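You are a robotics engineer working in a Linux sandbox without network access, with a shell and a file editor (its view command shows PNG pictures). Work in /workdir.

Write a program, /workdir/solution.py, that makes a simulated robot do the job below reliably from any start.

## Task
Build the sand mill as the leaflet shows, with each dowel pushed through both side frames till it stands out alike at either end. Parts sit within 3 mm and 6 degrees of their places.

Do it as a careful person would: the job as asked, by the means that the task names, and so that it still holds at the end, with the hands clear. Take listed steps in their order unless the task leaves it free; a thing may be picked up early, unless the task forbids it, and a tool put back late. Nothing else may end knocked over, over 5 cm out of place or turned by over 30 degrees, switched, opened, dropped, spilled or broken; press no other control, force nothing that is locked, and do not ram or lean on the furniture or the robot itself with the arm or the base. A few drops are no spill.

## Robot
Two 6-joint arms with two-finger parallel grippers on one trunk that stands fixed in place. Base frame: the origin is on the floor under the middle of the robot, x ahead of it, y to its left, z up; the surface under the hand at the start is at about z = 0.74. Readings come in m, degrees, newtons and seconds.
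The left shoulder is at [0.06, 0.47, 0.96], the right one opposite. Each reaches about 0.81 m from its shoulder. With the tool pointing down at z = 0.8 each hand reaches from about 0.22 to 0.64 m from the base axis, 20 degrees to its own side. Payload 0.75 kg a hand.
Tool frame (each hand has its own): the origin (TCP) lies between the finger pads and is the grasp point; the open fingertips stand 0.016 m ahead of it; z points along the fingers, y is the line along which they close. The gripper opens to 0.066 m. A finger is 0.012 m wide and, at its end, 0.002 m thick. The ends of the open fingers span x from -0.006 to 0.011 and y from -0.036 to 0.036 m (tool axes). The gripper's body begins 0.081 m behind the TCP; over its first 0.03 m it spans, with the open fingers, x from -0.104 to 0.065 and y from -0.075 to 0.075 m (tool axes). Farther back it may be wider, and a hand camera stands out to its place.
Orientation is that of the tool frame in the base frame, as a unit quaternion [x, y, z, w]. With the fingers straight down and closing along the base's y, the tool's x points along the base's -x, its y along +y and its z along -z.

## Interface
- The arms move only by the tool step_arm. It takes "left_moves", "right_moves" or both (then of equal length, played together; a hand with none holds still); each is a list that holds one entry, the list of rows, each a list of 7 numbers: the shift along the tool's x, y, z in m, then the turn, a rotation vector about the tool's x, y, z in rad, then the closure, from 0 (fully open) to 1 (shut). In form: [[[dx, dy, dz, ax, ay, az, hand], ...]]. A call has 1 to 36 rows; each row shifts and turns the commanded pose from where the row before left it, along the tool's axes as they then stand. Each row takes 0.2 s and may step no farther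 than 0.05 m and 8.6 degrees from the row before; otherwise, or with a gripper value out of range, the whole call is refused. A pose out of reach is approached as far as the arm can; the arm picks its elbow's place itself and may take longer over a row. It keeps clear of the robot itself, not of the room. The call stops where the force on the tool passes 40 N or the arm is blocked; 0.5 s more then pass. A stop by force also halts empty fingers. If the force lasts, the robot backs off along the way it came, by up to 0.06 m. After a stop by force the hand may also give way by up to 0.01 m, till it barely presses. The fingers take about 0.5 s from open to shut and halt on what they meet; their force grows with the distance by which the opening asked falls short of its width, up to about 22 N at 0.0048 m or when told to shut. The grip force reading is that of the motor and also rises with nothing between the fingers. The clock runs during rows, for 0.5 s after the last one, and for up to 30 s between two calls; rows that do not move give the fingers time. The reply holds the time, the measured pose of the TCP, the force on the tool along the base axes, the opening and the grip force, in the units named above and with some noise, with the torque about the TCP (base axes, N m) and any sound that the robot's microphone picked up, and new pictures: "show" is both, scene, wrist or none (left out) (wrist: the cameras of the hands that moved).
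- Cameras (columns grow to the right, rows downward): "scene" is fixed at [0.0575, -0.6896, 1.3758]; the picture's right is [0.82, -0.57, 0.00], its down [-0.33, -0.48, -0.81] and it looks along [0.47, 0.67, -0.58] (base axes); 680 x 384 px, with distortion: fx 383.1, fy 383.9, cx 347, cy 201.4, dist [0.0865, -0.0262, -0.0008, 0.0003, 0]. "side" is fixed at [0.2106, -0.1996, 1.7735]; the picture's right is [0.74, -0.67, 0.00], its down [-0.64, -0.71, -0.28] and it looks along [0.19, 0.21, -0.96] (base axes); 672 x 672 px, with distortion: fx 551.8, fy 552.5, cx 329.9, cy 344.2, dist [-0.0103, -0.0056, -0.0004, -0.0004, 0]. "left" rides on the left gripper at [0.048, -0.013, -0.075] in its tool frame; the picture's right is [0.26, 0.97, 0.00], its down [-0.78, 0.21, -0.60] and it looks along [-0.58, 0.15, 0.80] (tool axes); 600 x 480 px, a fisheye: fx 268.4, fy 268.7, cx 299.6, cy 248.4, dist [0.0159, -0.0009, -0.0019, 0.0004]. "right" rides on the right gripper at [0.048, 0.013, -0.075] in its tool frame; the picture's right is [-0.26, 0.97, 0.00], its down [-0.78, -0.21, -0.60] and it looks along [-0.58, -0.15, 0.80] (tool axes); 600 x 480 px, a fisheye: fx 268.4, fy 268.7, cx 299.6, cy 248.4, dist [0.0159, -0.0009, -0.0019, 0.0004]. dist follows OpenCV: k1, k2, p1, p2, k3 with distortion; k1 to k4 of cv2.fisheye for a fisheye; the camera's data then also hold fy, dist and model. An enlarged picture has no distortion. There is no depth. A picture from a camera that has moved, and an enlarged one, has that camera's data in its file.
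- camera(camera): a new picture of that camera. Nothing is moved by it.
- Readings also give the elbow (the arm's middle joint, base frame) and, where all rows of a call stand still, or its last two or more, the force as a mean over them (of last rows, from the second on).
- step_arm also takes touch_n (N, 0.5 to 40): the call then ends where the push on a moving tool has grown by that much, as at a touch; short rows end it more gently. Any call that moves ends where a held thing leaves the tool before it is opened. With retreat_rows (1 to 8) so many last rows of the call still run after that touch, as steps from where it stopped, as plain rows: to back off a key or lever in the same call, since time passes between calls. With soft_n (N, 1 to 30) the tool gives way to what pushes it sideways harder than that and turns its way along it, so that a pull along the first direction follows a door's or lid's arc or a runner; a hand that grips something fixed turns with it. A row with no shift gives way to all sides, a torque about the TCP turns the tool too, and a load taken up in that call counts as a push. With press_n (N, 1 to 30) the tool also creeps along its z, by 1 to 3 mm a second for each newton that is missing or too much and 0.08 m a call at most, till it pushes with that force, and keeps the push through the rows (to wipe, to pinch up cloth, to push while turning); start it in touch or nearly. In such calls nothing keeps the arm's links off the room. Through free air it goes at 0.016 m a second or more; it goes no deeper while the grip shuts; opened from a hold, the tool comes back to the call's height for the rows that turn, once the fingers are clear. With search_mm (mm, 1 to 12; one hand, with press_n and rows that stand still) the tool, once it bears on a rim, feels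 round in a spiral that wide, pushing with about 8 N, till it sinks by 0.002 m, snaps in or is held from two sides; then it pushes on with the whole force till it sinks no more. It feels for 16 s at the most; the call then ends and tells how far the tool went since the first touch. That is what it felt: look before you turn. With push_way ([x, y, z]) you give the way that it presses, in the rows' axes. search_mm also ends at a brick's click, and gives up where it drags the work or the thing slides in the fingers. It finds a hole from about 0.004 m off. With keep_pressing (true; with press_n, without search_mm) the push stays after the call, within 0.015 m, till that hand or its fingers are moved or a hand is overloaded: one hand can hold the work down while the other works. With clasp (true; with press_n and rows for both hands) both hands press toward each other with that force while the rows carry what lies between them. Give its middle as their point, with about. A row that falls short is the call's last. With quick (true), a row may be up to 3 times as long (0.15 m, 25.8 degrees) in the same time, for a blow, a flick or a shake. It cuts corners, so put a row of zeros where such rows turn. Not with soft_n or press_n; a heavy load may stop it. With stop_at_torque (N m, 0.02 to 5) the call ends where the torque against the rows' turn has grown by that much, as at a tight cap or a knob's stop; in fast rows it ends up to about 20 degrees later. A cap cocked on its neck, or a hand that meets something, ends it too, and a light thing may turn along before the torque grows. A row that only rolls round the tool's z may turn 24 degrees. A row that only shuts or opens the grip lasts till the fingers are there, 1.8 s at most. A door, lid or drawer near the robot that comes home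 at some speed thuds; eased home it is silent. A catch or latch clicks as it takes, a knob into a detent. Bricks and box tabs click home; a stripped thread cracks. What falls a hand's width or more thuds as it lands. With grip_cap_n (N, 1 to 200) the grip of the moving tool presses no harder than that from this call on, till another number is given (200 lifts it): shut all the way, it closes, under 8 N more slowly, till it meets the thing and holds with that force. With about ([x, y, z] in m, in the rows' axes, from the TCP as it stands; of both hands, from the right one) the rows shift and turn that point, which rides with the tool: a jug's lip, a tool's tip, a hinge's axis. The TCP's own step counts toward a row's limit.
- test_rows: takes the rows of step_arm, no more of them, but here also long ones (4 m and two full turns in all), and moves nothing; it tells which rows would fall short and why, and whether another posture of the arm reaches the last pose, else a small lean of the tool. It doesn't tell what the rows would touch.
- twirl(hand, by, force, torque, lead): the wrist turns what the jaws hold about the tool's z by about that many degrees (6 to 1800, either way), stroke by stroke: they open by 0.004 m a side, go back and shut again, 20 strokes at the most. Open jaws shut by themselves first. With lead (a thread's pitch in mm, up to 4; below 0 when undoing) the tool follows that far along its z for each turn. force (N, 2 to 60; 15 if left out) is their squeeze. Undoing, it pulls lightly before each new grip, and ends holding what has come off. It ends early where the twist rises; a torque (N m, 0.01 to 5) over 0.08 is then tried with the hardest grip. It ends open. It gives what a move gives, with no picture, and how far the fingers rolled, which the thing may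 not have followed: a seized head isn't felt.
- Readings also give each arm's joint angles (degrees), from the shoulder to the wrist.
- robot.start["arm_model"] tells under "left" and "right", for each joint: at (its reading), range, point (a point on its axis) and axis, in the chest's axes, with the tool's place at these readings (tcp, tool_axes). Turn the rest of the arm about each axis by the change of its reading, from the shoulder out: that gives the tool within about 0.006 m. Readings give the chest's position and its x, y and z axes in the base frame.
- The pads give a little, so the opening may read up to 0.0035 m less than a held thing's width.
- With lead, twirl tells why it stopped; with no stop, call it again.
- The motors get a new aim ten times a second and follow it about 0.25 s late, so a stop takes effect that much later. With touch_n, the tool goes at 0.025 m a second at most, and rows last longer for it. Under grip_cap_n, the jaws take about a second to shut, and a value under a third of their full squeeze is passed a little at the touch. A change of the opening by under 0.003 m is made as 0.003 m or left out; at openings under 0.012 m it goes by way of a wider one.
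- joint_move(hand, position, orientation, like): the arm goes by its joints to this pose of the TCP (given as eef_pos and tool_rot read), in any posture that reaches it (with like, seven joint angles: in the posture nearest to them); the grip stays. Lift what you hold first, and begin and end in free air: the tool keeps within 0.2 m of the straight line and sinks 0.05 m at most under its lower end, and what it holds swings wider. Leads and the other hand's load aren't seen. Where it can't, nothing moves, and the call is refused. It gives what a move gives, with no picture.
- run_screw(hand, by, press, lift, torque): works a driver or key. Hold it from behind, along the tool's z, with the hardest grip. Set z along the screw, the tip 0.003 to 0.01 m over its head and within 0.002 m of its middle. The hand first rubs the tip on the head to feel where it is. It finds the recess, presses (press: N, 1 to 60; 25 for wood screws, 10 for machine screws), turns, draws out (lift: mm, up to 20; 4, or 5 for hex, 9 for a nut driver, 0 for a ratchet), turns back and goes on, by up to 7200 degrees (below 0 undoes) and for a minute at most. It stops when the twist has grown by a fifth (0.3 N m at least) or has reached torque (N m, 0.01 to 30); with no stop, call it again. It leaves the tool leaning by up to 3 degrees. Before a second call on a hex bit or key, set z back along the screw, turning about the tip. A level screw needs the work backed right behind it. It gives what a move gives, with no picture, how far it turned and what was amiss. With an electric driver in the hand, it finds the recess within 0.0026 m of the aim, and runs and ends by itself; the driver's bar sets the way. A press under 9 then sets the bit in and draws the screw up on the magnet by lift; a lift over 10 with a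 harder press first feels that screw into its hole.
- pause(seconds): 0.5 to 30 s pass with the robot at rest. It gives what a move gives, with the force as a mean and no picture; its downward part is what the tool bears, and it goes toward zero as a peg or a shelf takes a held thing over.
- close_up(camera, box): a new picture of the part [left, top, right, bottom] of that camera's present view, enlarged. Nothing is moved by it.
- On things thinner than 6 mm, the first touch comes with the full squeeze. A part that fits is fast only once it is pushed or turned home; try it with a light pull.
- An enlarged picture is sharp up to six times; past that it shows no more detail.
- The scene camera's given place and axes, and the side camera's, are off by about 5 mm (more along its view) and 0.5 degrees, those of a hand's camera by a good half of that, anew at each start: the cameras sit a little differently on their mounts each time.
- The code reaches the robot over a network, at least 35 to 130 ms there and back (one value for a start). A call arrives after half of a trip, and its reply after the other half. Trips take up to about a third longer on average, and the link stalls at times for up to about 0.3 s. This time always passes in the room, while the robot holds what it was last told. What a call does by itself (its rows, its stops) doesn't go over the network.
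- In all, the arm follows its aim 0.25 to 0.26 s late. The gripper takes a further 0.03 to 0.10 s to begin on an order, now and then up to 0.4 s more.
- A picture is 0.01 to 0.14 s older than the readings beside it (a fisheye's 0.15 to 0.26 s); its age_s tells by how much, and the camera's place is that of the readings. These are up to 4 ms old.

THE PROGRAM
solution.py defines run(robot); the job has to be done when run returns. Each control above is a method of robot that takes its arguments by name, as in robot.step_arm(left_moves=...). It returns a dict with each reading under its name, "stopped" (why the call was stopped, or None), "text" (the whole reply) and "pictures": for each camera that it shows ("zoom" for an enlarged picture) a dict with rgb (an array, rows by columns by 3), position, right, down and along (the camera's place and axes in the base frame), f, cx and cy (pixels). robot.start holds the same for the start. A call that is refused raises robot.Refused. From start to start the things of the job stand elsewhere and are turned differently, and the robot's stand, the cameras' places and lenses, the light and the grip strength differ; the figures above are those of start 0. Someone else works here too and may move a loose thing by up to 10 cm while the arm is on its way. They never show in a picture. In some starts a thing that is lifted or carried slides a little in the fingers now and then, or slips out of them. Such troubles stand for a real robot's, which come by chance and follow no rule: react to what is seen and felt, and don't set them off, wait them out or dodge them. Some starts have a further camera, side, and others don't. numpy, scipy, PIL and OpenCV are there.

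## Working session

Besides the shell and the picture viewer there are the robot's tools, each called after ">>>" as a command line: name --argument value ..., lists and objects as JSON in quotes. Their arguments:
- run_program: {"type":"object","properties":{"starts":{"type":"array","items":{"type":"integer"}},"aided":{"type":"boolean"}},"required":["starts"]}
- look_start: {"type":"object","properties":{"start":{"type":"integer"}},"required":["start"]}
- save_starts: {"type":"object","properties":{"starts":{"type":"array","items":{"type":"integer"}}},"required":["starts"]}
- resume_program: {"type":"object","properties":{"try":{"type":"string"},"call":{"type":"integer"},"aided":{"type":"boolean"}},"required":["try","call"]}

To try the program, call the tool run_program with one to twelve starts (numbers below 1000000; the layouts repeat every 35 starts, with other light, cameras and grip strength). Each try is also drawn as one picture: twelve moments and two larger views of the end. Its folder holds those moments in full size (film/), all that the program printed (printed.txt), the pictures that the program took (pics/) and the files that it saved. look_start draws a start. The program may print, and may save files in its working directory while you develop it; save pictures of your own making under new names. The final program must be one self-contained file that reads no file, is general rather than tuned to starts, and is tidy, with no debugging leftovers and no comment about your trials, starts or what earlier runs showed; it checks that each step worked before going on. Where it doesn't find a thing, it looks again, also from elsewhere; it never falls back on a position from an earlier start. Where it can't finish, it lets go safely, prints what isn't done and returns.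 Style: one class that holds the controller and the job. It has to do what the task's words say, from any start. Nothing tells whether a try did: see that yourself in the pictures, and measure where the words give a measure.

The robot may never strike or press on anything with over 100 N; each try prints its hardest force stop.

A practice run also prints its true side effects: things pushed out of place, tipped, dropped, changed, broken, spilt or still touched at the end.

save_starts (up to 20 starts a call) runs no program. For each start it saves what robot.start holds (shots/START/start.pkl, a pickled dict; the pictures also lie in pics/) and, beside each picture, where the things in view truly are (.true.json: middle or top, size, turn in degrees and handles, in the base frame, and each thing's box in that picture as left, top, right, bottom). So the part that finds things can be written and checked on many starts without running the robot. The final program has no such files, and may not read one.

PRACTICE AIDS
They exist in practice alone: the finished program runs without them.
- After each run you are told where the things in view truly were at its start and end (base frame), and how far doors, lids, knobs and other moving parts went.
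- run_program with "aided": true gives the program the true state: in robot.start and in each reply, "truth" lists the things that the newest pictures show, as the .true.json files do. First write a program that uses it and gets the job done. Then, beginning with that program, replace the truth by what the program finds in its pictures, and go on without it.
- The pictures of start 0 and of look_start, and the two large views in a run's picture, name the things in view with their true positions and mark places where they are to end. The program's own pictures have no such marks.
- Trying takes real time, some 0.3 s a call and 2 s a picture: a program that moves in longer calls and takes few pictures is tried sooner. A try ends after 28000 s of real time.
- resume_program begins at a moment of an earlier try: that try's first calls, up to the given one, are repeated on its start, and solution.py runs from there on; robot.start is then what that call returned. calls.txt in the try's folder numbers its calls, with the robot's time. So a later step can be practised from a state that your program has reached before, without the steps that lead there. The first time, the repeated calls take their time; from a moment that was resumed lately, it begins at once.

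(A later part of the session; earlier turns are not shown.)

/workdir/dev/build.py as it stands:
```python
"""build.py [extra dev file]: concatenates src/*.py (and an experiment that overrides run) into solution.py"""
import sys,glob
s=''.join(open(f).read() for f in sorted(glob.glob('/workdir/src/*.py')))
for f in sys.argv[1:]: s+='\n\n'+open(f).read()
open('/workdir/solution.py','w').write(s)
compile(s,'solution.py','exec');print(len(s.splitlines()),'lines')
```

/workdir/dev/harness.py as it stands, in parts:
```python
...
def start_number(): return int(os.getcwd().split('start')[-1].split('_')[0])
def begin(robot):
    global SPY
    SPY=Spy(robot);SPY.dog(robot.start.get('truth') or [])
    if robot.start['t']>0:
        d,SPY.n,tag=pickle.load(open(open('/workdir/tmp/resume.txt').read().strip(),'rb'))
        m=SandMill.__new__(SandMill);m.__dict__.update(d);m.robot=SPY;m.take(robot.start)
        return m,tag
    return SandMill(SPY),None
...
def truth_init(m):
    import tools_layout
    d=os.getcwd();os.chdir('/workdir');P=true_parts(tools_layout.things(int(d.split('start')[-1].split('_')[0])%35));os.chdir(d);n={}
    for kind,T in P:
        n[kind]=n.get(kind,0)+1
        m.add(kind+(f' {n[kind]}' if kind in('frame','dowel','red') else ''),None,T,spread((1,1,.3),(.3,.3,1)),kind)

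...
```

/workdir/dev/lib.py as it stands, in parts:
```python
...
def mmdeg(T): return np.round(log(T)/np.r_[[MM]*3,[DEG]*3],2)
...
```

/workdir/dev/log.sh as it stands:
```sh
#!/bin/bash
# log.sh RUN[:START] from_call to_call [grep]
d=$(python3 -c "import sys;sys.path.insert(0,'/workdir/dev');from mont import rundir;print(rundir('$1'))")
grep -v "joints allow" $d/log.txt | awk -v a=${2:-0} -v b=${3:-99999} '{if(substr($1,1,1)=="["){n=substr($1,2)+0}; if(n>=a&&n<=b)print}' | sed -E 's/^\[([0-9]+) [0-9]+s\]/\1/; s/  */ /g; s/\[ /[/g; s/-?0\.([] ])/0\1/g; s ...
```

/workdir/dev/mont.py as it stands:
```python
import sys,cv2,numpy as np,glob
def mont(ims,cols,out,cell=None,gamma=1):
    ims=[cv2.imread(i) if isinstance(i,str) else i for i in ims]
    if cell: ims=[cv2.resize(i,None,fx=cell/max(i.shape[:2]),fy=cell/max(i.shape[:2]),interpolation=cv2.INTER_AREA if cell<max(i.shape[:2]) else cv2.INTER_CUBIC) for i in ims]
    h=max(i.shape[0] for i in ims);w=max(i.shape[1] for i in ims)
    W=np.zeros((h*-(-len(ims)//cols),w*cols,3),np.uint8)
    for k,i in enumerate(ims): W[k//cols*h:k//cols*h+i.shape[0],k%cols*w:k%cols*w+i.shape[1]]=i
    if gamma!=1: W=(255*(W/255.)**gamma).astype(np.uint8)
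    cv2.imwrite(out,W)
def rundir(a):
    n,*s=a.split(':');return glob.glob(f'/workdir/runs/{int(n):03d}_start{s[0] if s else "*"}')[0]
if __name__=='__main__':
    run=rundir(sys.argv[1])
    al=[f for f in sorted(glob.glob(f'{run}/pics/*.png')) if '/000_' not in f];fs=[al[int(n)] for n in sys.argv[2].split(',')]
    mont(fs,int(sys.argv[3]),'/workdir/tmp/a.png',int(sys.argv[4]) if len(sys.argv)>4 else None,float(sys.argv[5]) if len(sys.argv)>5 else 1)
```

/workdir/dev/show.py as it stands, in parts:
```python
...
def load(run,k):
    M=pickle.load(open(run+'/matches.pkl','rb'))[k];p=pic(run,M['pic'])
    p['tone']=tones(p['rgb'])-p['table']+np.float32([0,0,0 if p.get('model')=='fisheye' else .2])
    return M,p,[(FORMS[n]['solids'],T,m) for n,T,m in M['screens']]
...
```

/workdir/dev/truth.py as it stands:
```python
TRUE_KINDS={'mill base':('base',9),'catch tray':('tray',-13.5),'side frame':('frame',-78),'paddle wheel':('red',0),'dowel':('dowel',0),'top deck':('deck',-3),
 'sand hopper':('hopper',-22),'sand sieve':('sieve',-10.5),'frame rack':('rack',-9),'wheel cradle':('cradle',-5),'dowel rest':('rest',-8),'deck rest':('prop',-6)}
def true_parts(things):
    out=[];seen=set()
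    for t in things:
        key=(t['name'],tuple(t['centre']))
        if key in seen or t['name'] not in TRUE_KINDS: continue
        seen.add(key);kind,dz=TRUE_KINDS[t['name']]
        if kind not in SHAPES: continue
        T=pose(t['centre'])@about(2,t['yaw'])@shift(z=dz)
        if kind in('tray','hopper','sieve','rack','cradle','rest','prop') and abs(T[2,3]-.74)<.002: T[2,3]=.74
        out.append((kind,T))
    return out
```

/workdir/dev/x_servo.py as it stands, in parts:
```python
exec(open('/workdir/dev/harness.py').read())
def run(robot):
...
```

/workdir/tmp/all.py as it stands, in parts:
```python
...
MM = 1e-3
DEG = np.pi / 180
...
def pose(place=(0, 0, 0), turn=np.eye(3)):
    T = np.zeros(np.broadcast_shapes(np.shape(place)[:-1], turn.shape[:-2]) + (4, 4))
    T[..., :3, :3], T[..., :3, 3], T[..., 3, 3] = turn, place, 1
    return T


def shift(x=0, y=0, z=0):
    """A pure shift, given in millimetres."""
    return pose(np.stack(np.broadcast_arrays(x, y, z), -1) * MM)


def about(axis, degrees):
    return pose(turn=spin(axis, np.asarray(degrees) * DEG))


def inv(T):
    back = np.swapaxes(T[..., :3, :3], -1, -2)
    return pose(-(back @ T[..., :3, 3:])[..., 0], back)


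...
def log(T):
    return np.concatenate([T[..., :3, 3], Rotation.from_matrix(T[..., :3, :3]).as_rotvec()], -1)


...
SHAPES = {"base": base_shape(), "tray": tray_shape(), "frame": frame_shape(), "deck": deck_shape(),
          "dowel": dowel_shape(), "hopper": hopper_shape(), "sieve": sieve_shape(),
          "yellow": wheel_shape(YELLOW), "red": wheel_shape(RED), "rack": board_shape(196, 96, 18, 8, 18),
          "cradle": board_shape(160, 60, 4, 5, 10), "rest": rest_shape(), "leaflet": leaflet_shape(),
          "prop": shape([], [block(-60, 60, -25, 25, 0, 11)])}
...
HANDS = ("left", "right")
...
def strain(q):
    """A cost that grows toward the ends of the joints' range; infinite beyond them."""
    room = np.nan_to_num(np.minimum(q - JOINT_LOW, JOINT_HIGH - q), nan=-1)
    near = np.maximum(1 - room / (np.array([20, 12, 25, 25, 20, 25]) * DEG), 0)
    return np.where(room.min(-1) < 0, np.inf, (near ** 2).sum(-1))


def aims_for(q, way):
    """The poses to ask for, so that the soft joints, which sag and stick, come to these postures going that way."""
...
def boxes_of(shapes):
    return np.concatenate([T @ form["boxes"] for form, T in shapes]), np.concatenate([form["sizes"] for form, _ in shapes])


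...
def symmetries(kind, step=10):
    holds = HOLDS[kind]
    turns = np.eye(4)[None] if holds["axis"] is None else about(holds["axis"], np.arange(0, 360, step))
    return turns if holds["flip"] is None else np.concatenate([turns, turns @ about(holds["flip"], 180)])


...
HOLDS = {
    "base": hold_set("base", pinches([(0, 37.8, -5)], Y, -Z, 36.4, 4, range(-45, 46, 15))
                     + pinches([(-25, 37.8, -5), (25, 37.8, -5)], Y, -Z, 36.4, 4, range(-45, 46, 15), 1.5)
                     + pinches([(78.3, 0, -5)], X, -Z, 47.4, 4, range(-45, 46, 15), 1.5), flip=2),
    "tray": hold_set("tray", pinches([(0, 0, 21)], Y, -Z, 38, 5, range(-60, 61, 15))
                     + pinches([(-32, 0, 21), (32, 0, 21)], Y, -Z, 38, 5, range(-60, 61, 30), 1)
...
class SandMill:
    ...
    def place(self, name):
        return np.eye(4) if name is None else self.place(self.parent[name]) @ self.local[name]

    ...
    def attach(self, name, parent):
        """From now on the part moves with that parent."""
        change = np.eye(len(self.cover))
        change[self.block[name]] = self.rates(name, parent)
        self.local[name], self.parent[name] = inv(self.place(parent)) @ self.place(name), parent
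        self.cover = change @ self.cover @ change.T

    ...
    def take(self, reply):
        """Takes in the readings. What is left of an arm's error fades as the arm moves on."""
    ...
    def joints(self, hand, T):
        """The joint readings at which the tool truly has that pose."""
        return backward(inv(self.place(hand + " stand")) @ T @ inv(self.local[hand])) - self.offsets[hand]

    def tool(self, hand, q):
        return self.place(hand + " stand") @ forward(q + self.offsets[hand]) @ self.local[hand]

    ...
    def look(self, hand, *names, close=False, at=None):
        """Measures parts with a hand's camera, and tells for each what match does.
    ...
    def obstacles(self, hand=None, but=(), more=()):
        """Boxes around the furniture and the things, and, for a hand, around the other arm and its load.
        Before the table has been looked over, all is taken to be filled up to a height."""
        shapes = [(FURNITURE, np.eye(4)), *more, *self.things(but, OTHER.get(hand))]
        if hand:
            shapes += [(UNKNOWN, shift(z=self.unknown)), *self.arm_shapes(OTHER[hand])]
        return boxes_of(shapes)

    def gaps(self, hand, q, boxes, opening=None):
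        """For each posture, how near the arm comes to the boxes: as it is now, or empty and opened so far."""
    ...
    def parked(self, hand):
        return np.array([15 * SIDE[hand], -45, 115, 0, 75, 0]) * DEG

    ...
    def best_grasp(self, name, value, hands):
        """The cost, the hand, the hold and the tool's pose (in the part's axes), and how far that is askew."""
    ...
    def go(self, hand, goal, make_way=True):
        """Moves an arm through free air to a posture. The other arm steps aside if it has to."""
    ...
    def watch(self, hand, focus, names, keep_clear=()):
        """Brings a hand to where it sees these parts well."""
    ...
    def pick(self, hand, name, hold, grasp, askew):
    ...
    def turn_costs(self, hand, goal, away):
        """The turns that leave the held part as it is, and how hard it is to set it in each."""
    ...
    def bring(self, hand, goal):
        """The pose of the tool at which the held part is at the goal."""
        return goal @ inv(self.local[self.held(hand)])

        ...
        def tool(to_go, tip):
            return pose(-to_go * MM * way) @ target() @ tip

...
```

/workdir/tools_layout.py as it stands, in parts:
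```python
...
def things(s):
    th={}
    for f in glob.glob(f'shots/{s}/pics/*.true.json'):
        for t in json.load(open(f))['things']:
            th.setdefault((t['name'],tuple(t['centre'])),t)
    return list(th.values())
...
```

```bash
cd /workdir && W=200 dev/log.sh 36:3 100 150 | grep -vE 'creep|limit_grip|->|withdraw|recover|SAVED'| head -32; echo; W=200 dev/log.sh 36:9 20 68 | grep -v -E 'creep|FOUND|merits|sighting| m[0-9]+ p|watch|check_hold|limit_grip|withdraw' | tail -32
```

```text
101 m137 p33 l frame 1 0.86/0.63 n263 s2 [-0.4 0 0.4 0 0 -0.1]
104 check_hold left 2 3
105 m138 p34 l frame 1 0.92/0.84 n128 s0 [1. -1.1 0.2 0.1 -0.7 -0.5]
107 check_hold left
108 m139 p35 l frame 1 0.88/0.78 n128 s0 [-0.3 -0.1 0 -0.1 0.2 0 ]
108 watch right ['frame 1', 'base']
109 m140 p36 r base 0.63/0.25 n222 s0 [-0.1 0.1 0 0 0 0 ]
109 m141 p36 r frame 1 0.84/0.64 n197 s15 [-1.1 3.2 -0.7 0.1 0.2 0.2]
109 line_up left 17 ['base']
111 m142 p37 r base 0.69/0.46 n189 s0 [0 0 0 0 0 0]
111 m143 p37 r frame 1 0.89/0.68 n224 s0 [-0.3 0.4 0.2 0.1 0 0 ]
112 m144 p38 l base 0.67/0.57 n84 s2 [-0.6 0.2 -0.1 0 0.1 0 ]
112 m145 p38 l frame 1 0.87/0.76 n126 s1 [0.1 -0.3 0.1 -0.1 0 -0.1]
112 lined up 0.23 ((0.20), (17.54))
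116 press left
119 m146 p39 l base 0.75/0.68 n74 s0 [0 0.3 0 0 0 -0.1]
119 m147 p39 l frame 1 0.87/0.74 n124 s0 [1. -0.5 0.5 -0.2 -0.6 -0.2]
120 m148 p40 r base 0.67/0.50 n198 s0 [-0.1 -0.1 -0.1 0.1 0 -0.1]
120 m149 p40 r frame 1 0.90/0.69 n231 s2 [-0.8 0.5 -0.3 0 0.3 0.1]
120 let_go left base
127 m150 p41 r base 0.79/0.63 n186 s0 [0 -0.1 -0.1 0.1 0 0 ]
127 m151 p41 r frame 1 0.88/0.78 n233 s0 [-0.2 0.1 0.1 -0.4 0 0 ]
127 settle frame 1
127 examine frame 1
128 m152 p42 l base 0.73/0.68 n113 s1 [-0.3 -0.1 0 0 0 0.2]
128 m153 p42 l frame 1 0.78/0.53 n230 s6 [0.2 -0.4 -0.3 0.5 0.1 0 ]
129 m154 p43 r base 0.75/0.56 n194 s0 [0.1 -0.1 -0.1 0.1 0 -0.1]
129 m155 p43 r frame 1 0.82/0.59 n233 s1 [-0.2 0.1 0.2 0.1 -0.1 0 ]
129 vague [('frame 1', (0.44))]
129 STATUS frame 1 [0.1 -25.1 -0.2] lean -0.0 tray [0.2 -0.1 -12.3]
130 TRUTH frame [1. 25. 78.] t0
130 seat frame 2 11 ['base'] base

20 SITE 7.1 [370 -60 165.] right tried 301 of 1306
20 clear_site
20 put_aside tray
20 move tray
20 fetch tray
20 pick right tray 8
20 grip right tray 8
28 trim right [0 1. -20.9 -0.1 0.1 -0.3] -> [0 0.3 -0.2 -0.1 0.1 -0.2]
29 -> right tcp [404.34 -104.2 772.7 ] open 37.0 F [-0.1, -0.6, -0.2] grip 32.8
36 let_go right
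40 review
46 clear_site
46 move base
46 fetch base
46 pick right base 19
46 grip right base 19
54 trim right [0.8 -0.8 -19.7 -0.1 -0.3 -0.1] -> [0.3 -0.3 -0.3 -0.2 0 0 ]
55 -> right tcp [508.06 -14.14 764.02] open 47.9 F [4.1, 4.6, 0.7] grip 32.8
59 SAVED 59_place_base
59 SETBACK ('there is no room to set the base down',) ['assemble', 'g', 'g', 'place_base', 'g', 'move']
59 recover
60 -> left tcp [279.57 531.21 1153.5 ] open 66.0 F [0.2, -0.6, 0.7] grip 0.1
60 -> right tcp [503.98 -16.31 797.95] open 47.9 F [1.2, 1.8, -5.7] grip 33.0
60 SAVED 60_recover
60 place_base
60 SITE 5.5 [370 -60 0] right tried 301 of 2816
60 clear_site
60 review
68 clear_site
68 move base
68 fetch base
68 hand_over right
```

```bash
cd /workdir && W=200 dev/log.sh 36:3 130 149 | grep -vE 'creep|limit_grip|withdraw|recover|SAVED'| head -22; python3 dev/show.py 36:3 157w,158w,159w 3 500; cp tmp/a.png tmp/b.png;  python3 dev/show.py 36:9 145w,146w,146gw 3 500; python3 -c "
import sys;sys.path.insert(0,'dev')
from mont import mont
mont(['tmp/b.png','tmp/a.png'],1,'tmp/a.png')"
```

```text
130 TRUTH frame [1. 25. 78.] t0
130 seat frame 2 11 ['base'] base
130 fetch frame 2
130 pick left frame 2 31
130 grip left frame 2 31
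134 m156 p45 l frame 2 WIDE 0.88/0.77 n240 s18 [-1.8 -1.7 -1.6 1.9 0.6 0.2]
137 m157 p46 l frame 2 0.88/0.79 n183 s2 [-0.2 0.2 -0.3 0.2 0 0 ]
138 trim left [-1.5 -1. -20.4 0.1 -0.4 -0.1] -> [-1.2 -0.1 0.3 -0.2 0 0.1]
139 -> left tcp [603.85 191.96 848.53] open 31.0 F [1.3, -0.6, 0.6] grip 25.5
140 check_hold left 2 3
141 m158 p47 l frame 2 0.89/0.86 n140 s0 [0.1 0.3 0.3 0.3 -0.2 0.2]
143 SETBACK ('the left arm finds no way',) ['assemble', 'g', 'g', 'seat', 'g', 'go']
144 -> left tcp [604.2 192.42 878.26] open 31.0 F [0.7, 0.2, -1.1] grip 26.0
144 -> right tcp [288.37 -528.16 1158.24] open 66.0 F [0.5, 0.8, 0.8] grip 0.1
144 seat frame 2 11 ['base'] base
144 fetch frame 2
146 SETBACK ('the left arm finds no way',) ['assemble', 'g', 'g', 'seat', 'g', 'go']
147 -> left tcp [604.42 192.56 878.65] open 31.0 F [0.5, -0.2, -1.5] grip 25.7
147 -> right tcp [285.8 -528.07 1158.1 ] open 66.0 F [0.2, 0.1, 1.2] grip 0.0
147 seat frame 2 11 ['base'] base
147 fetch frame 2
147 SETBACK ('the left arm finds no way',) ['assemble', 'g', 'g', 'seat', 'g', 'go']
```

View /workdir/tmp/a.png

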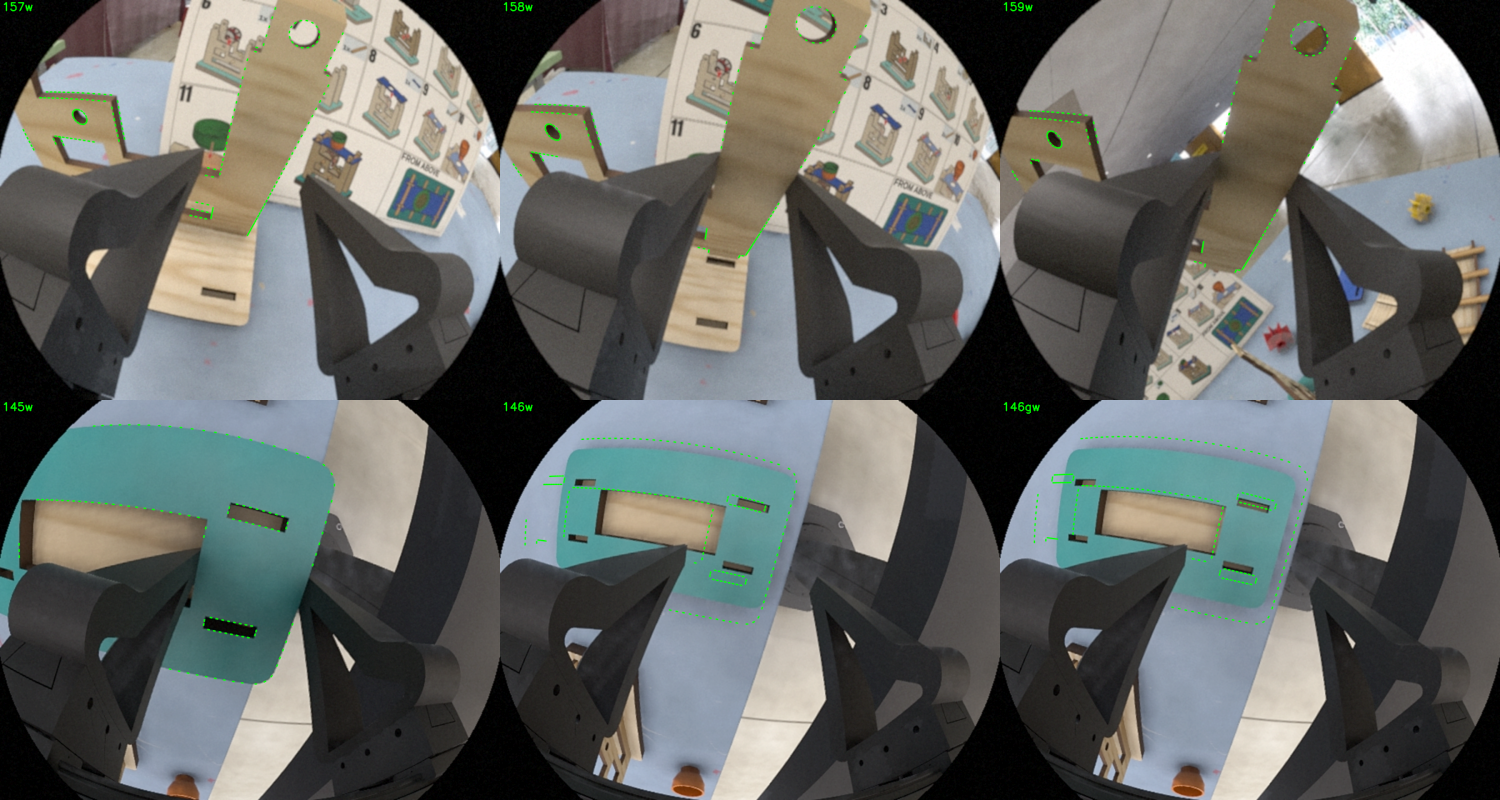

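```bash
cd /workdir && cat > dev/x_drop.py <<'E'
exec(open('/workdir/dev/harness.py').read())
def run(robot):
    m,tag=begin(robot);truth_init(m);m.unknown=0;m.table=ConvexHull([[.22,-.6],[.22,.6],[.9,.6],[.9,-.6]]).equations
    for h in HANDS: m.go(h,m.parked(h))
    for h in HANDS:
        m.watch(h,m.place('base')[:3,3],['base']);m.look(h,'base',close=True);m.go(h,m.parked(h))
    k=start_number()//35
    def where(kind):
        return [(np.round(np.array(x['centre'])/MM).tolist(),x.get('yaw'),x.get('tilt')) for x in m.robot.camera(camera='scene').get('truth') or [] if kind in x['name'] and x['centre'][1]<-.38]
    plan=[[(25,.05),(25,.15),(120,.05),(120,.15)],[(60,.1),(200,.02),(200,.1),(10,.1)]][k%2]
    for (name,kind),(hgt,v),x in zip([('dowel 1','dowel'),('dowel 2','dowel'),('dowel 3','dowel'),('red 1','wheel')],plan if k<2 else plan[::-1],(330,450,560,440)):
      try:
        h='right';val={g:np.where((np.arange(len(HOLDS[m.kind[name]]['cost']))>=(kind=='dowel'))&(g==h),HOLDS[m.kind[name]]['cost'],np.inf) for g in HANDS}
        m.pick(h,name,*m.best_grasp(name,val,[h])[2:])
        goals=shift(x,-420,740+hgt+(5 if kind=='dowel' else 28))@about(2,90)@symmetries(m.kind[name]);tools=m.bring(h,goals)
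        T=tools[np.argmin(strain(m.joints(h,tools))+2*tools[:,2,2])];m.go(h,m.joints(h,T))
        p=aims_for(m.joints(h,pose(np.arange(1,5)[:,None]*-Y*v*.2)@T),0);p=np.concatenate([m.aim[h][None],p])
        m.take(m.robot.step_arm(right_moves=[np.c_[log(inv(p[:-1])@p[1:]),[1,0,0,0]].tolist()]));m.aim[h]=None;m.closure[h]=0;m.attach(name,None);del m.kind[name]
        print(name,'height',hgt,'v',v,'from',x,-420-v*400)
        for t in(.5,1,3,8): m.take(m.robot.pause(seconds=t));print('   ',t,where(kind))
      except Exception as e: print('FAILED',repr(e))
E
python3 dev/build.py dev/x_drop.py; python3 - <<'E'
import sys;sys.path.insert(0,'/workdir')
import os;os.chdir('/workdir')
from tools_layout import things
for s in range(35):
    t=things(s);print(s,min(round(x['centre'][1],2) for x in t),end='; ')
E
```

```text
2425 lines
0 -0.41; 1 -0.27; 2 -0.15; 3 -0.35; 4 -0.4; 5 -0.16; 6 -0.4; 7 -0.33; 8 -0.36; 9 -0.45; 10 -0.47; 11 -0.39; 12 -0.3; 13 -0.32; 14 -0.3; 15 -0.38; 16 -0.41; 17 -0.38; 18 -0.41; 19 -0.4; 20 -0.42; 21 -0.46; 22 -0.36; 23 -0.37; 24 -0.34; 25 -0.28; 26 -0.32; 27 -0.37; 28 -0.33; 29 -0.29; 30 -0.29; 31 -0.27; 32 -0.43; 33 -0.27; 34 -0.24; 
```

>>> run_program --starts '[31,60,103]' --aided true

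```text
start 31: the program ran to its end; ended at 158 s after 83 calls; force stops 0; side effects: none; picture: runs/038_start31/film.png
truly, at the start (base frame, m): mill base middle [0.491, 0.161, 0.749], turned -143.0 degrees; catch tray middle [0.263, 0.095, 0.753], turned -74.0 degrees; side frame middle [0.59, 0.427, 0.836], turned -105.0 degrees; side frame middle [0.537, 0.44, 0.836], turned -105.0 degrees; paddle wheel middle [0.602, -0.017, 0.768], turned 177.0 degrees; paddle wheel middle [0.488, -0.265, 0.768], turned 5.0 degrees; dowel middle [0.309, -0.115, 0.755], turned -89.0 degrees; dowel middle [0.31, -0.159, 0.755], turned -89.0 degrees; dowel middle [0.311, -0.203, 0.755], turned -89.0 degrees; dowel middle [0.312, -0.247, 0.755], turned -89.0 degrees; top deck middle [0.499, -0.067, 0.755], turned -93.0 degrees; sand hopper middle [0.274, 0.427, 0.762], turned -31.0 degrees; sand sieve middle [0.327, 0.304, 0.75], turned -16.0 degrees; dowel rest middle [0.31, -0.18, 0.748], turned -89.0 degrees; wheel cradle middle [0.405, -0.12, 0.745], turned -90.0 degrees; deck rest middle [0.499, -0.067, 0.746], turned -93.0 degrees
truly, at the end (base frame, m): mill base middle [0.491, 0.161, 0.749], turned -143.0 degrees; catch tray middle [0.263, 0.095, 0.753], turned -74.0 degrees; side frame middle [0.59, 0.427, 0.836], turned -105.0 degrees; side frame middle [0.537, 0.44, 0.836], turned -105.0 degrees; paddle wheel middle [0.602, -0.017, 0.768], turned 177.0 degrees; paddle wheel middle [0.488, -0.265, 0.768], turned 5.0 degrees; dowel middle [0.327, -0.426, 0.745], turned 90.0 degrees; dowel middle [0.449, -0.438, 0.745], turned -89.0 degrees; dowel middle [0.559, -0.426, 0.745], turned -90.0 degrees; dowel middle [0.312, -0.25, 0.755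], turned -89.0 degrees; top deck middle [0.499, -0.067, 0.755], turned -93.0 degrees; sand hopper middle [0.274, 0.427, 0.762], turned -31.0 degrees; sand sieve middle [0.327, 0.304, 0.75], turned -16.0 degrees; deck rest middle [0.499, -0.067, 0.746], turned -93.0 degrees; wheel cradle middle [0.405, -0.12, 0.745], turned -90.0 degrees; leaflet middle [0.784, 0.123, 0.873], turned -95.0 degrees
dowel 1 height 25 v 0.05 from 330 -440.0
    0.5 [([327.0, -426.0, 745.0], 90.0, 17)]
    1 [([327.0, -426.0, 745.0], 90.0, 17)]
    3 [([327.0, -426.0, 745.0], 90.0, 17)]
    8 [([327.0, -426.0, 745.0], 90.0, 17)]
dowel 2 height 25 v 0.15 from 450 -480.0
    0.5 [([327.0, -426.0, 745.0], 90.0, 17), ([449.0, -438.0, 745.0], -89.0, 24)]
    1 [([327.0, -426.0, 745.0], 90.0, 17), ([449.0, -438.0, 745.0], -89.0, 24)]
    3 [([327.0, -426.0, 745.0], 90.0, 17), ([449.0, -438.0, 745.0], -89.0, 24)]
    8 [([327.0, -426.0, 745.0], 90.0, 17), ([449.0, -438.0, 745.0], -89.0, 24)]
dowel 3 height 120 v 0.05 from 560 -440.0
    0.5 [([327.0, -426.0, 745.0], 90.0, 17), ([449.0, -438.0, 745.0], -89.0, 24), ([559.0, -426.0, 745.0], -90.0, 19)]
    1 [([327.0, -426.0, 745.0], 90.0, 17), ([449.0, -438.0, 745.0], -89.0, 24), ([559.0, -426.0, 745.0], -90.0, 19)]
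    3 [([327.0, -426.0, 745.0], 90.0, 17), ([449.0, -438.0, 745.0], -89.0, 24), ([559.0, -426.0, 745.0], -90.0, 19)]
    8 [([327.0, -426.0, 745.0], 90.0, 17), ([449.0, -438.0, 745.0], -89.0, 24), ([559.0, -426.0, 745.0], -90.0, 19)]
FAILED Setback("the red 1 isn't where it was", 'red 1')

start 60: the program ran to its end; ended at 170 s after 82 calls; force stops 0; side effects: none; picture: runs/038_start60/film.png
truly, at the start (base frame, m): mill base middle [0.384, 0.073, 0.749], turned -91.0 degrees; catch tray middle [0.254, 0.306, 0.753], turned 84.0 degrees; side frame middle [0.552, 0.352, 0.836], turned -114.0 degrees; side frame middle [0.502, 0.374, 0.836], turned -114.0 degrees; paddle wheel middle [0.536, 0.035, 0.768], turned -172.0 degrees; paddle wheel middle [0.263, -0.037, 0.768], turned -41.0 degrees; dowel middle [0.3, -0.143, 0.755], turned -90.0 degrees; dowel middle [0.301, -0.187, 0.755], turned -90.0 degrees; dowel middle [0.301, -0.231, 0.755], turned -90.0 degrees; dowel middle [0.301, -0.275, 0.755], turned -90.0 degrees; top deck middle [0.563, -0.247, 0.755], turned -65.0 degrees; sand hopper middle [0.274, 0.197, 0.762], turned 4.0 degrees; sand sieve middle [0.379, 0.298, 0.75], turned 48.0 degrees; dowel rest middle [0.301, -0.208, 0.748], turned -90.0 degrees; wheel cradle middle [0.405, -0.22, 0.745], turned -90.0 degrees; frame rack middle [0.527, 0.363, 0.749], turned -114.0 degrees
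truly, at the end (base frame, m): mill base middle [0.384, 0.073, 0.749], turned -91.0 degrees; catch tray middle [0.254, 0.306, 0.753], turned 84.0 degrees; side frame middle [0.552, 0.352, 0.836], turned -114.0 degrees; side frame middle [0.502, 0.374, 0.836], turned -114.0 degrees; paddle wheel middle [0.536, 0.035, 0.768], turned -172.0 degrees; paddle wheel middle [0.263, -0.037, 0.768], turned -41.0 degrees; dowel middle [0.332, -0.435, 0.745], turned 92.0 degrees; dowel middle [0.451, -0.424, 0.745], turned 91.0 degrees; dowel middle [0.559, -0.432, 0.745], turned 91.0 degrees; dowel middle [0.301, -0.275, 0.755], turned -90.0 degrees; top deck middle [0.563, -0.247, 0.755], turned -65.0 degrees; sand hopper middle [0.274, 0.197, 0.762], turned 4.0 degrees; sand sieve middle [0.379, 0.298, 0.75], turned 48.0 degrees; wheel cradle middle [0.405, -0.22, 0.745], turned -90.0 degrees; leaflet middle [0.758, -0.024, 0.873], turned -92.0 degrees; dowel rest middle [0.301, -0.209, 0.748], turned -90.0 degrees
dowel 1 height 60 v 0.1 from 330 -460.0
    0.5 [([332.0, -435.0, 745.0], 92.0, 39)]
    1 [([332.0, -435.0, 745.0], 92.0, 39)]
    3 [([332.0, -435.0, 745.0], 92.0, 39)]
    8 [([332.0, -435.0, 745.0], 92.0, 39)]
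dowel 2 height 200 v 0.02 from 450 -428.0
    0.5 [([332.0, -435.0, 745.0], 92.0, 39), ([451.0, -424.0, 745.0], 91.0, 2)]
    1 [([332.0, -435.0, 745.0], 92.0, 39), ([451.0, -424.0, 745.0], 91.0, 2)]
    3 [([332.0, -435.0, 745.0], 92.0, 39), ([451.0, -424.0, 745.0], 91.0, 2)]
    8 [([332.0, -435.0, 745.0], 92.0, 39), ([451.0, -424.0, 745.0], 91.0, 2)]
dowel 3 height 200 v 0.1 from 560 -460.0
    0.5 [([332.0, -435.0, 745.0], 92.0, 39), ([451.0, -424.0, 745.0], 91.0, 2), ([559.0, -432.0, 745.0], 91.0, 23)]
    1 [([332.0, -435.0, 745.0], 92.0, 39), ([451.0, -424.0, 745.0], 91.0, 2), ([559.0, -432.0, 745.0], 91.0, 23)]
    3 [([332.0, -435.0, 745.0], 92.0, 39), ([451.0, -424.0, 745.0], 91.0, 2), ([559.0, -432.0, 745.0], 91.0, 23)]
    8 [([332.0, -435.0, 745.0], 92.0, 39), ([451.0, -424.0, 745.0], 91.0, 2), ([559.0, -432.0, 745.0], 91.0, 23)]
FAILED Setback("the red 1 isn't where it was", 'red 1')

start 103: the program ran to its end; ended at 166 s after 83 calls; force stops 0; side effects: none; picture: runs/038_start103/film.png
truly, at the start (base frame, m): mill base middle [0.541, 0.109, 0.749], turned 3.0 degrees; catch tray middle [0.342, 0.062, 0.753], turned -35.0 degrees; side frame middle [0.624, 0.32, 0.836], turned -89.0 degrees; side frame middle [0.57, 0.319, 0.836], turned -89.0 degrees; paddle wheel middle [0.44, -0.257, 0.772], turned 174.0 degrees; paddle wheel middle [0.539, -0.061, 0.768], turned -73.0 degrees; dowel middle [0.323, -0.141, 0.755], turned -82.0 degrees; dowel middle [0.329, -0.185, 0.755], turned -82.0 degrees; dowel middle [0.335, -0.228, 0.755], turned -82.0 degrees; dowel middle [0.341, -0.272, 0.755], turned -82.0 degrees; top deck middle [0.564, -0.223, 0.755], turned -93.0 degrees; sand hopper middle [0.424, 0.415, 0.762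], turned 119.0 degrees; sand sieve middle [0.421, -0.046, 0.75], turned 107.0 degrees; dowel rest middle [0.332, -0.206, 0.748], turned -82.0 degrees; wheel cradle middle [0.459, -0.258, 0.745], turned -97.0 degrees; deck rest middle [0.564, -0.223, 0.746], turned -93.0 degrees
truly, at the end (base frame, m): mill base middle [0.541, 0.109, 0.749], turned 3.0 degrees; catch tray middle [0.342, 0.062, 0.753], turned -35.0 degrees; side frame middle [0.624, 0.32, 0.836], turned -89.0 degrees; side frame middle [0.57, 0.319, 0.836], turned -89.0 degrees; paddle wheel middle [0.44, -0.257, 0.772], turned 174.0 degrees; paddle wheel middle [0.539, -0.061, 0.768], turned -73.0 degrees; dowel middle [0.333, -0.477, 0.745], turned 92.0 degrees; dowel middle [0.449, -0.424, 0.745], turned 91.0 degrees; dowel middle [0.558, -0.428, 0.745], turned 91.0 degrees; dowel middle [0.34, -0.273, 0.755], turned -82.0 degrees; top deck middle [0.564, -0.223, 0.755], turned -93.0 degrees; sand hopper middle [0.424, 0.415, 0.762], turned 119.0 degrees; sand sieve middle [0.421, -0.046, 0.75], turned 107.0 degrees; wheel cradle middle [0.459, -0.258, 0.745], turned -97.0 degrees; dowel rest middle [0.331, -0.207, 0.748], turned -82.0 degrees; deck rest middle [0.564, -0.223, 0.746], turned -93.0 degrees
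dowel 1 height 120 v 0.15 from 330 -480.0
    0.5 [([333.0, -477.0, 745.0], 92.0, 121)]
    1 [([333.0, -477.0, 745.0], 92.0, 121)]
    3 [([333.0, -477.0, 745.0], 92.0, 121)]
    8 [([333.0, -477.0, 745.0], 92.0, 121)]
dowel 2 height 120 v 0.05 from 450 -440.0
    0.5 [([333.0, -477.0, 745.0], 92.0, 121), ([449.0, -424.0, 745.0], 91.0, 2)]
    1 [([333.0, -477.0, 745.0], 92.0, 121), ([449.0, -424.0, 745.0], 91.0, 2)]
    3 [([333.0, -477.0, 745.0], 92.0, 121), ([449.0, -424.0, 745.0], 91.0, 2)]
    8 [([333.0, -477.0, 745.0], 92.0, 121), ([449.0, -424.0, 745.0], 91.0, 2)]
dowel 3 height 25 v 0.15 from 560 -480.0
    0.5 [([333.0, -477.0, 745.0], 92.0, 121), ([449.0, -424.0, 745.0], 91.0, 2), ([558.0, -428.0, 745.0], 91.0, 5)]
    1 [([333.0, -477.0, 745.0], 92.0, 121), ([449.0, -424.0, 745.0], 91.0, 2), ([558.0, -428.0, 745.0], 91.0, 5)]
    3 [([333.0, -477.0, 745.0], 92.0, 121), ([449.0, -424.0, 745.0], 91.0, 2), ([558.0, -428.0, 745.0], 91.0, 5)]
    8 [([333.0, -477.0, 745.0], 92.0, 121), ([449.0, -424.0, 745.0], 91.0, 2), ([558.0, -428.0, 745.0], 91.0, 5)]
FAILED Setback("the red 1 isn't where it was", 'red 1')
```

```bash
cd /workdir && cat >> dev/lib.py <<'E'
def state(run,tag):
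    from mont import rundir
    d=rundir(run);f=sorted(glob.glob(f'{d}/state_{tag}*.pkl'))[0];D=pickle.load(open(f,'rb'))[0]
    m=SandMill.__new__(SandMill);m.__dict__.update(D);m.fitted=dict.fromkeys(D['fitted'])
    st=pickle.load(open('/workdir/shots/0/start.pkl','rb'));m.lens={h:st['pictures'][h] for h in HANDS};return m
if 'say' not in dir():
    def say(*a): print(*a)
E
cat > tmp/r3.py <<'E'
exec(open('/workdir/dev/lib.py').read())
np.set_printoptions(precision=1)
m=state('36:3','143');h='left';name='frame 2'
T=m.place('base')@shift(y=-25*m.first_side);turn=m.turn_costs(h,T,.031*Z)[0][0]
g=m.joints(h,m.bring(h,shift(z=31)@T@turn));ends=np.array([m.q[h],g]);b=m.obstacles(h)
print(ends/DEG,m.gaps(h,ends,b)/MM,mmdeg(m.tool(h,ends)))
for q in ends:
  for n in m.kind:
    if n!=name: print(n,round(float(m.gaps(h,q,boxes_of([(SHAPES[m.kind[n]],m.place(n))]))/MM)),end=', ')
  print()
for z in(0,20,40,90,150): 
    q=m.joints(h,shift(z=z)@m.tool(h,ends));print(z,m.gaps(h,q,b)/MM,strain(q))
print(mmdeg(m.place('leaflet')))
E
export OMP_NUM_THREADS=1 OPENBLAS_NUM_THREADS=1; python3 tmp/r3.py
```

```text
[[ -37.9   39.5   93.6  109.7   40.6   45.9]
 [ -56.4   36.3   99.7 -124.8   39.2  -38. ]] [17.5  3.9] [[ 604.2  192.4  878.  -147.    -1.9 -102.6]
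 [ 294.4  -80.6  879.7   83.1  -84.3   58.2]]
base 40, prop 40, deck 40, rack 18, frame 1 40, hopper 40, sieve 40, yellow 40, red 40, rest 40, dowel 1 40, dowel 2 40, dowel 3 40, dowel 4 40, cradle 40, leaflet 40, tray 40, 
base 20, prop 40, deck 40, rack 40, frame 1 4, hopper 40, sieve 40, yellow 40, red 40, rest 40, dowel 1 40, dowel 2 40, dowel 3 40, dowel 4 40, cradle 40, leaflet 40, tray 10, 
0 [17.5  3.9] [0. 0.]
20 [37.5  4. ] [0. 0.]
40 [40.   7.9] [0. 0.]
90 [40. 39.] [0. 0.]
150 [40. 40.] [0. 0.]
[667.5  62.5 751.7  -0.8   1.6   2.3]
```

```bash
cd /workdir && wc -l src/*.py
```

```text
    85 src/a_head.py
   222 src/b_shapes.py
   280 src/c_vision.py
   147 src/c_vision2.py
   175 src/d_arm.py
    72 src/d_holds.py
   233 src/e_core.py
   117 src/f_sight.py
   166 src/f_sight2.py
   123 src/g_plan.py
   170 src/h_handle.py
    82 src/h_site.py
   408 src/i_job.py
   122 src/k_run.py
  2402 total
```

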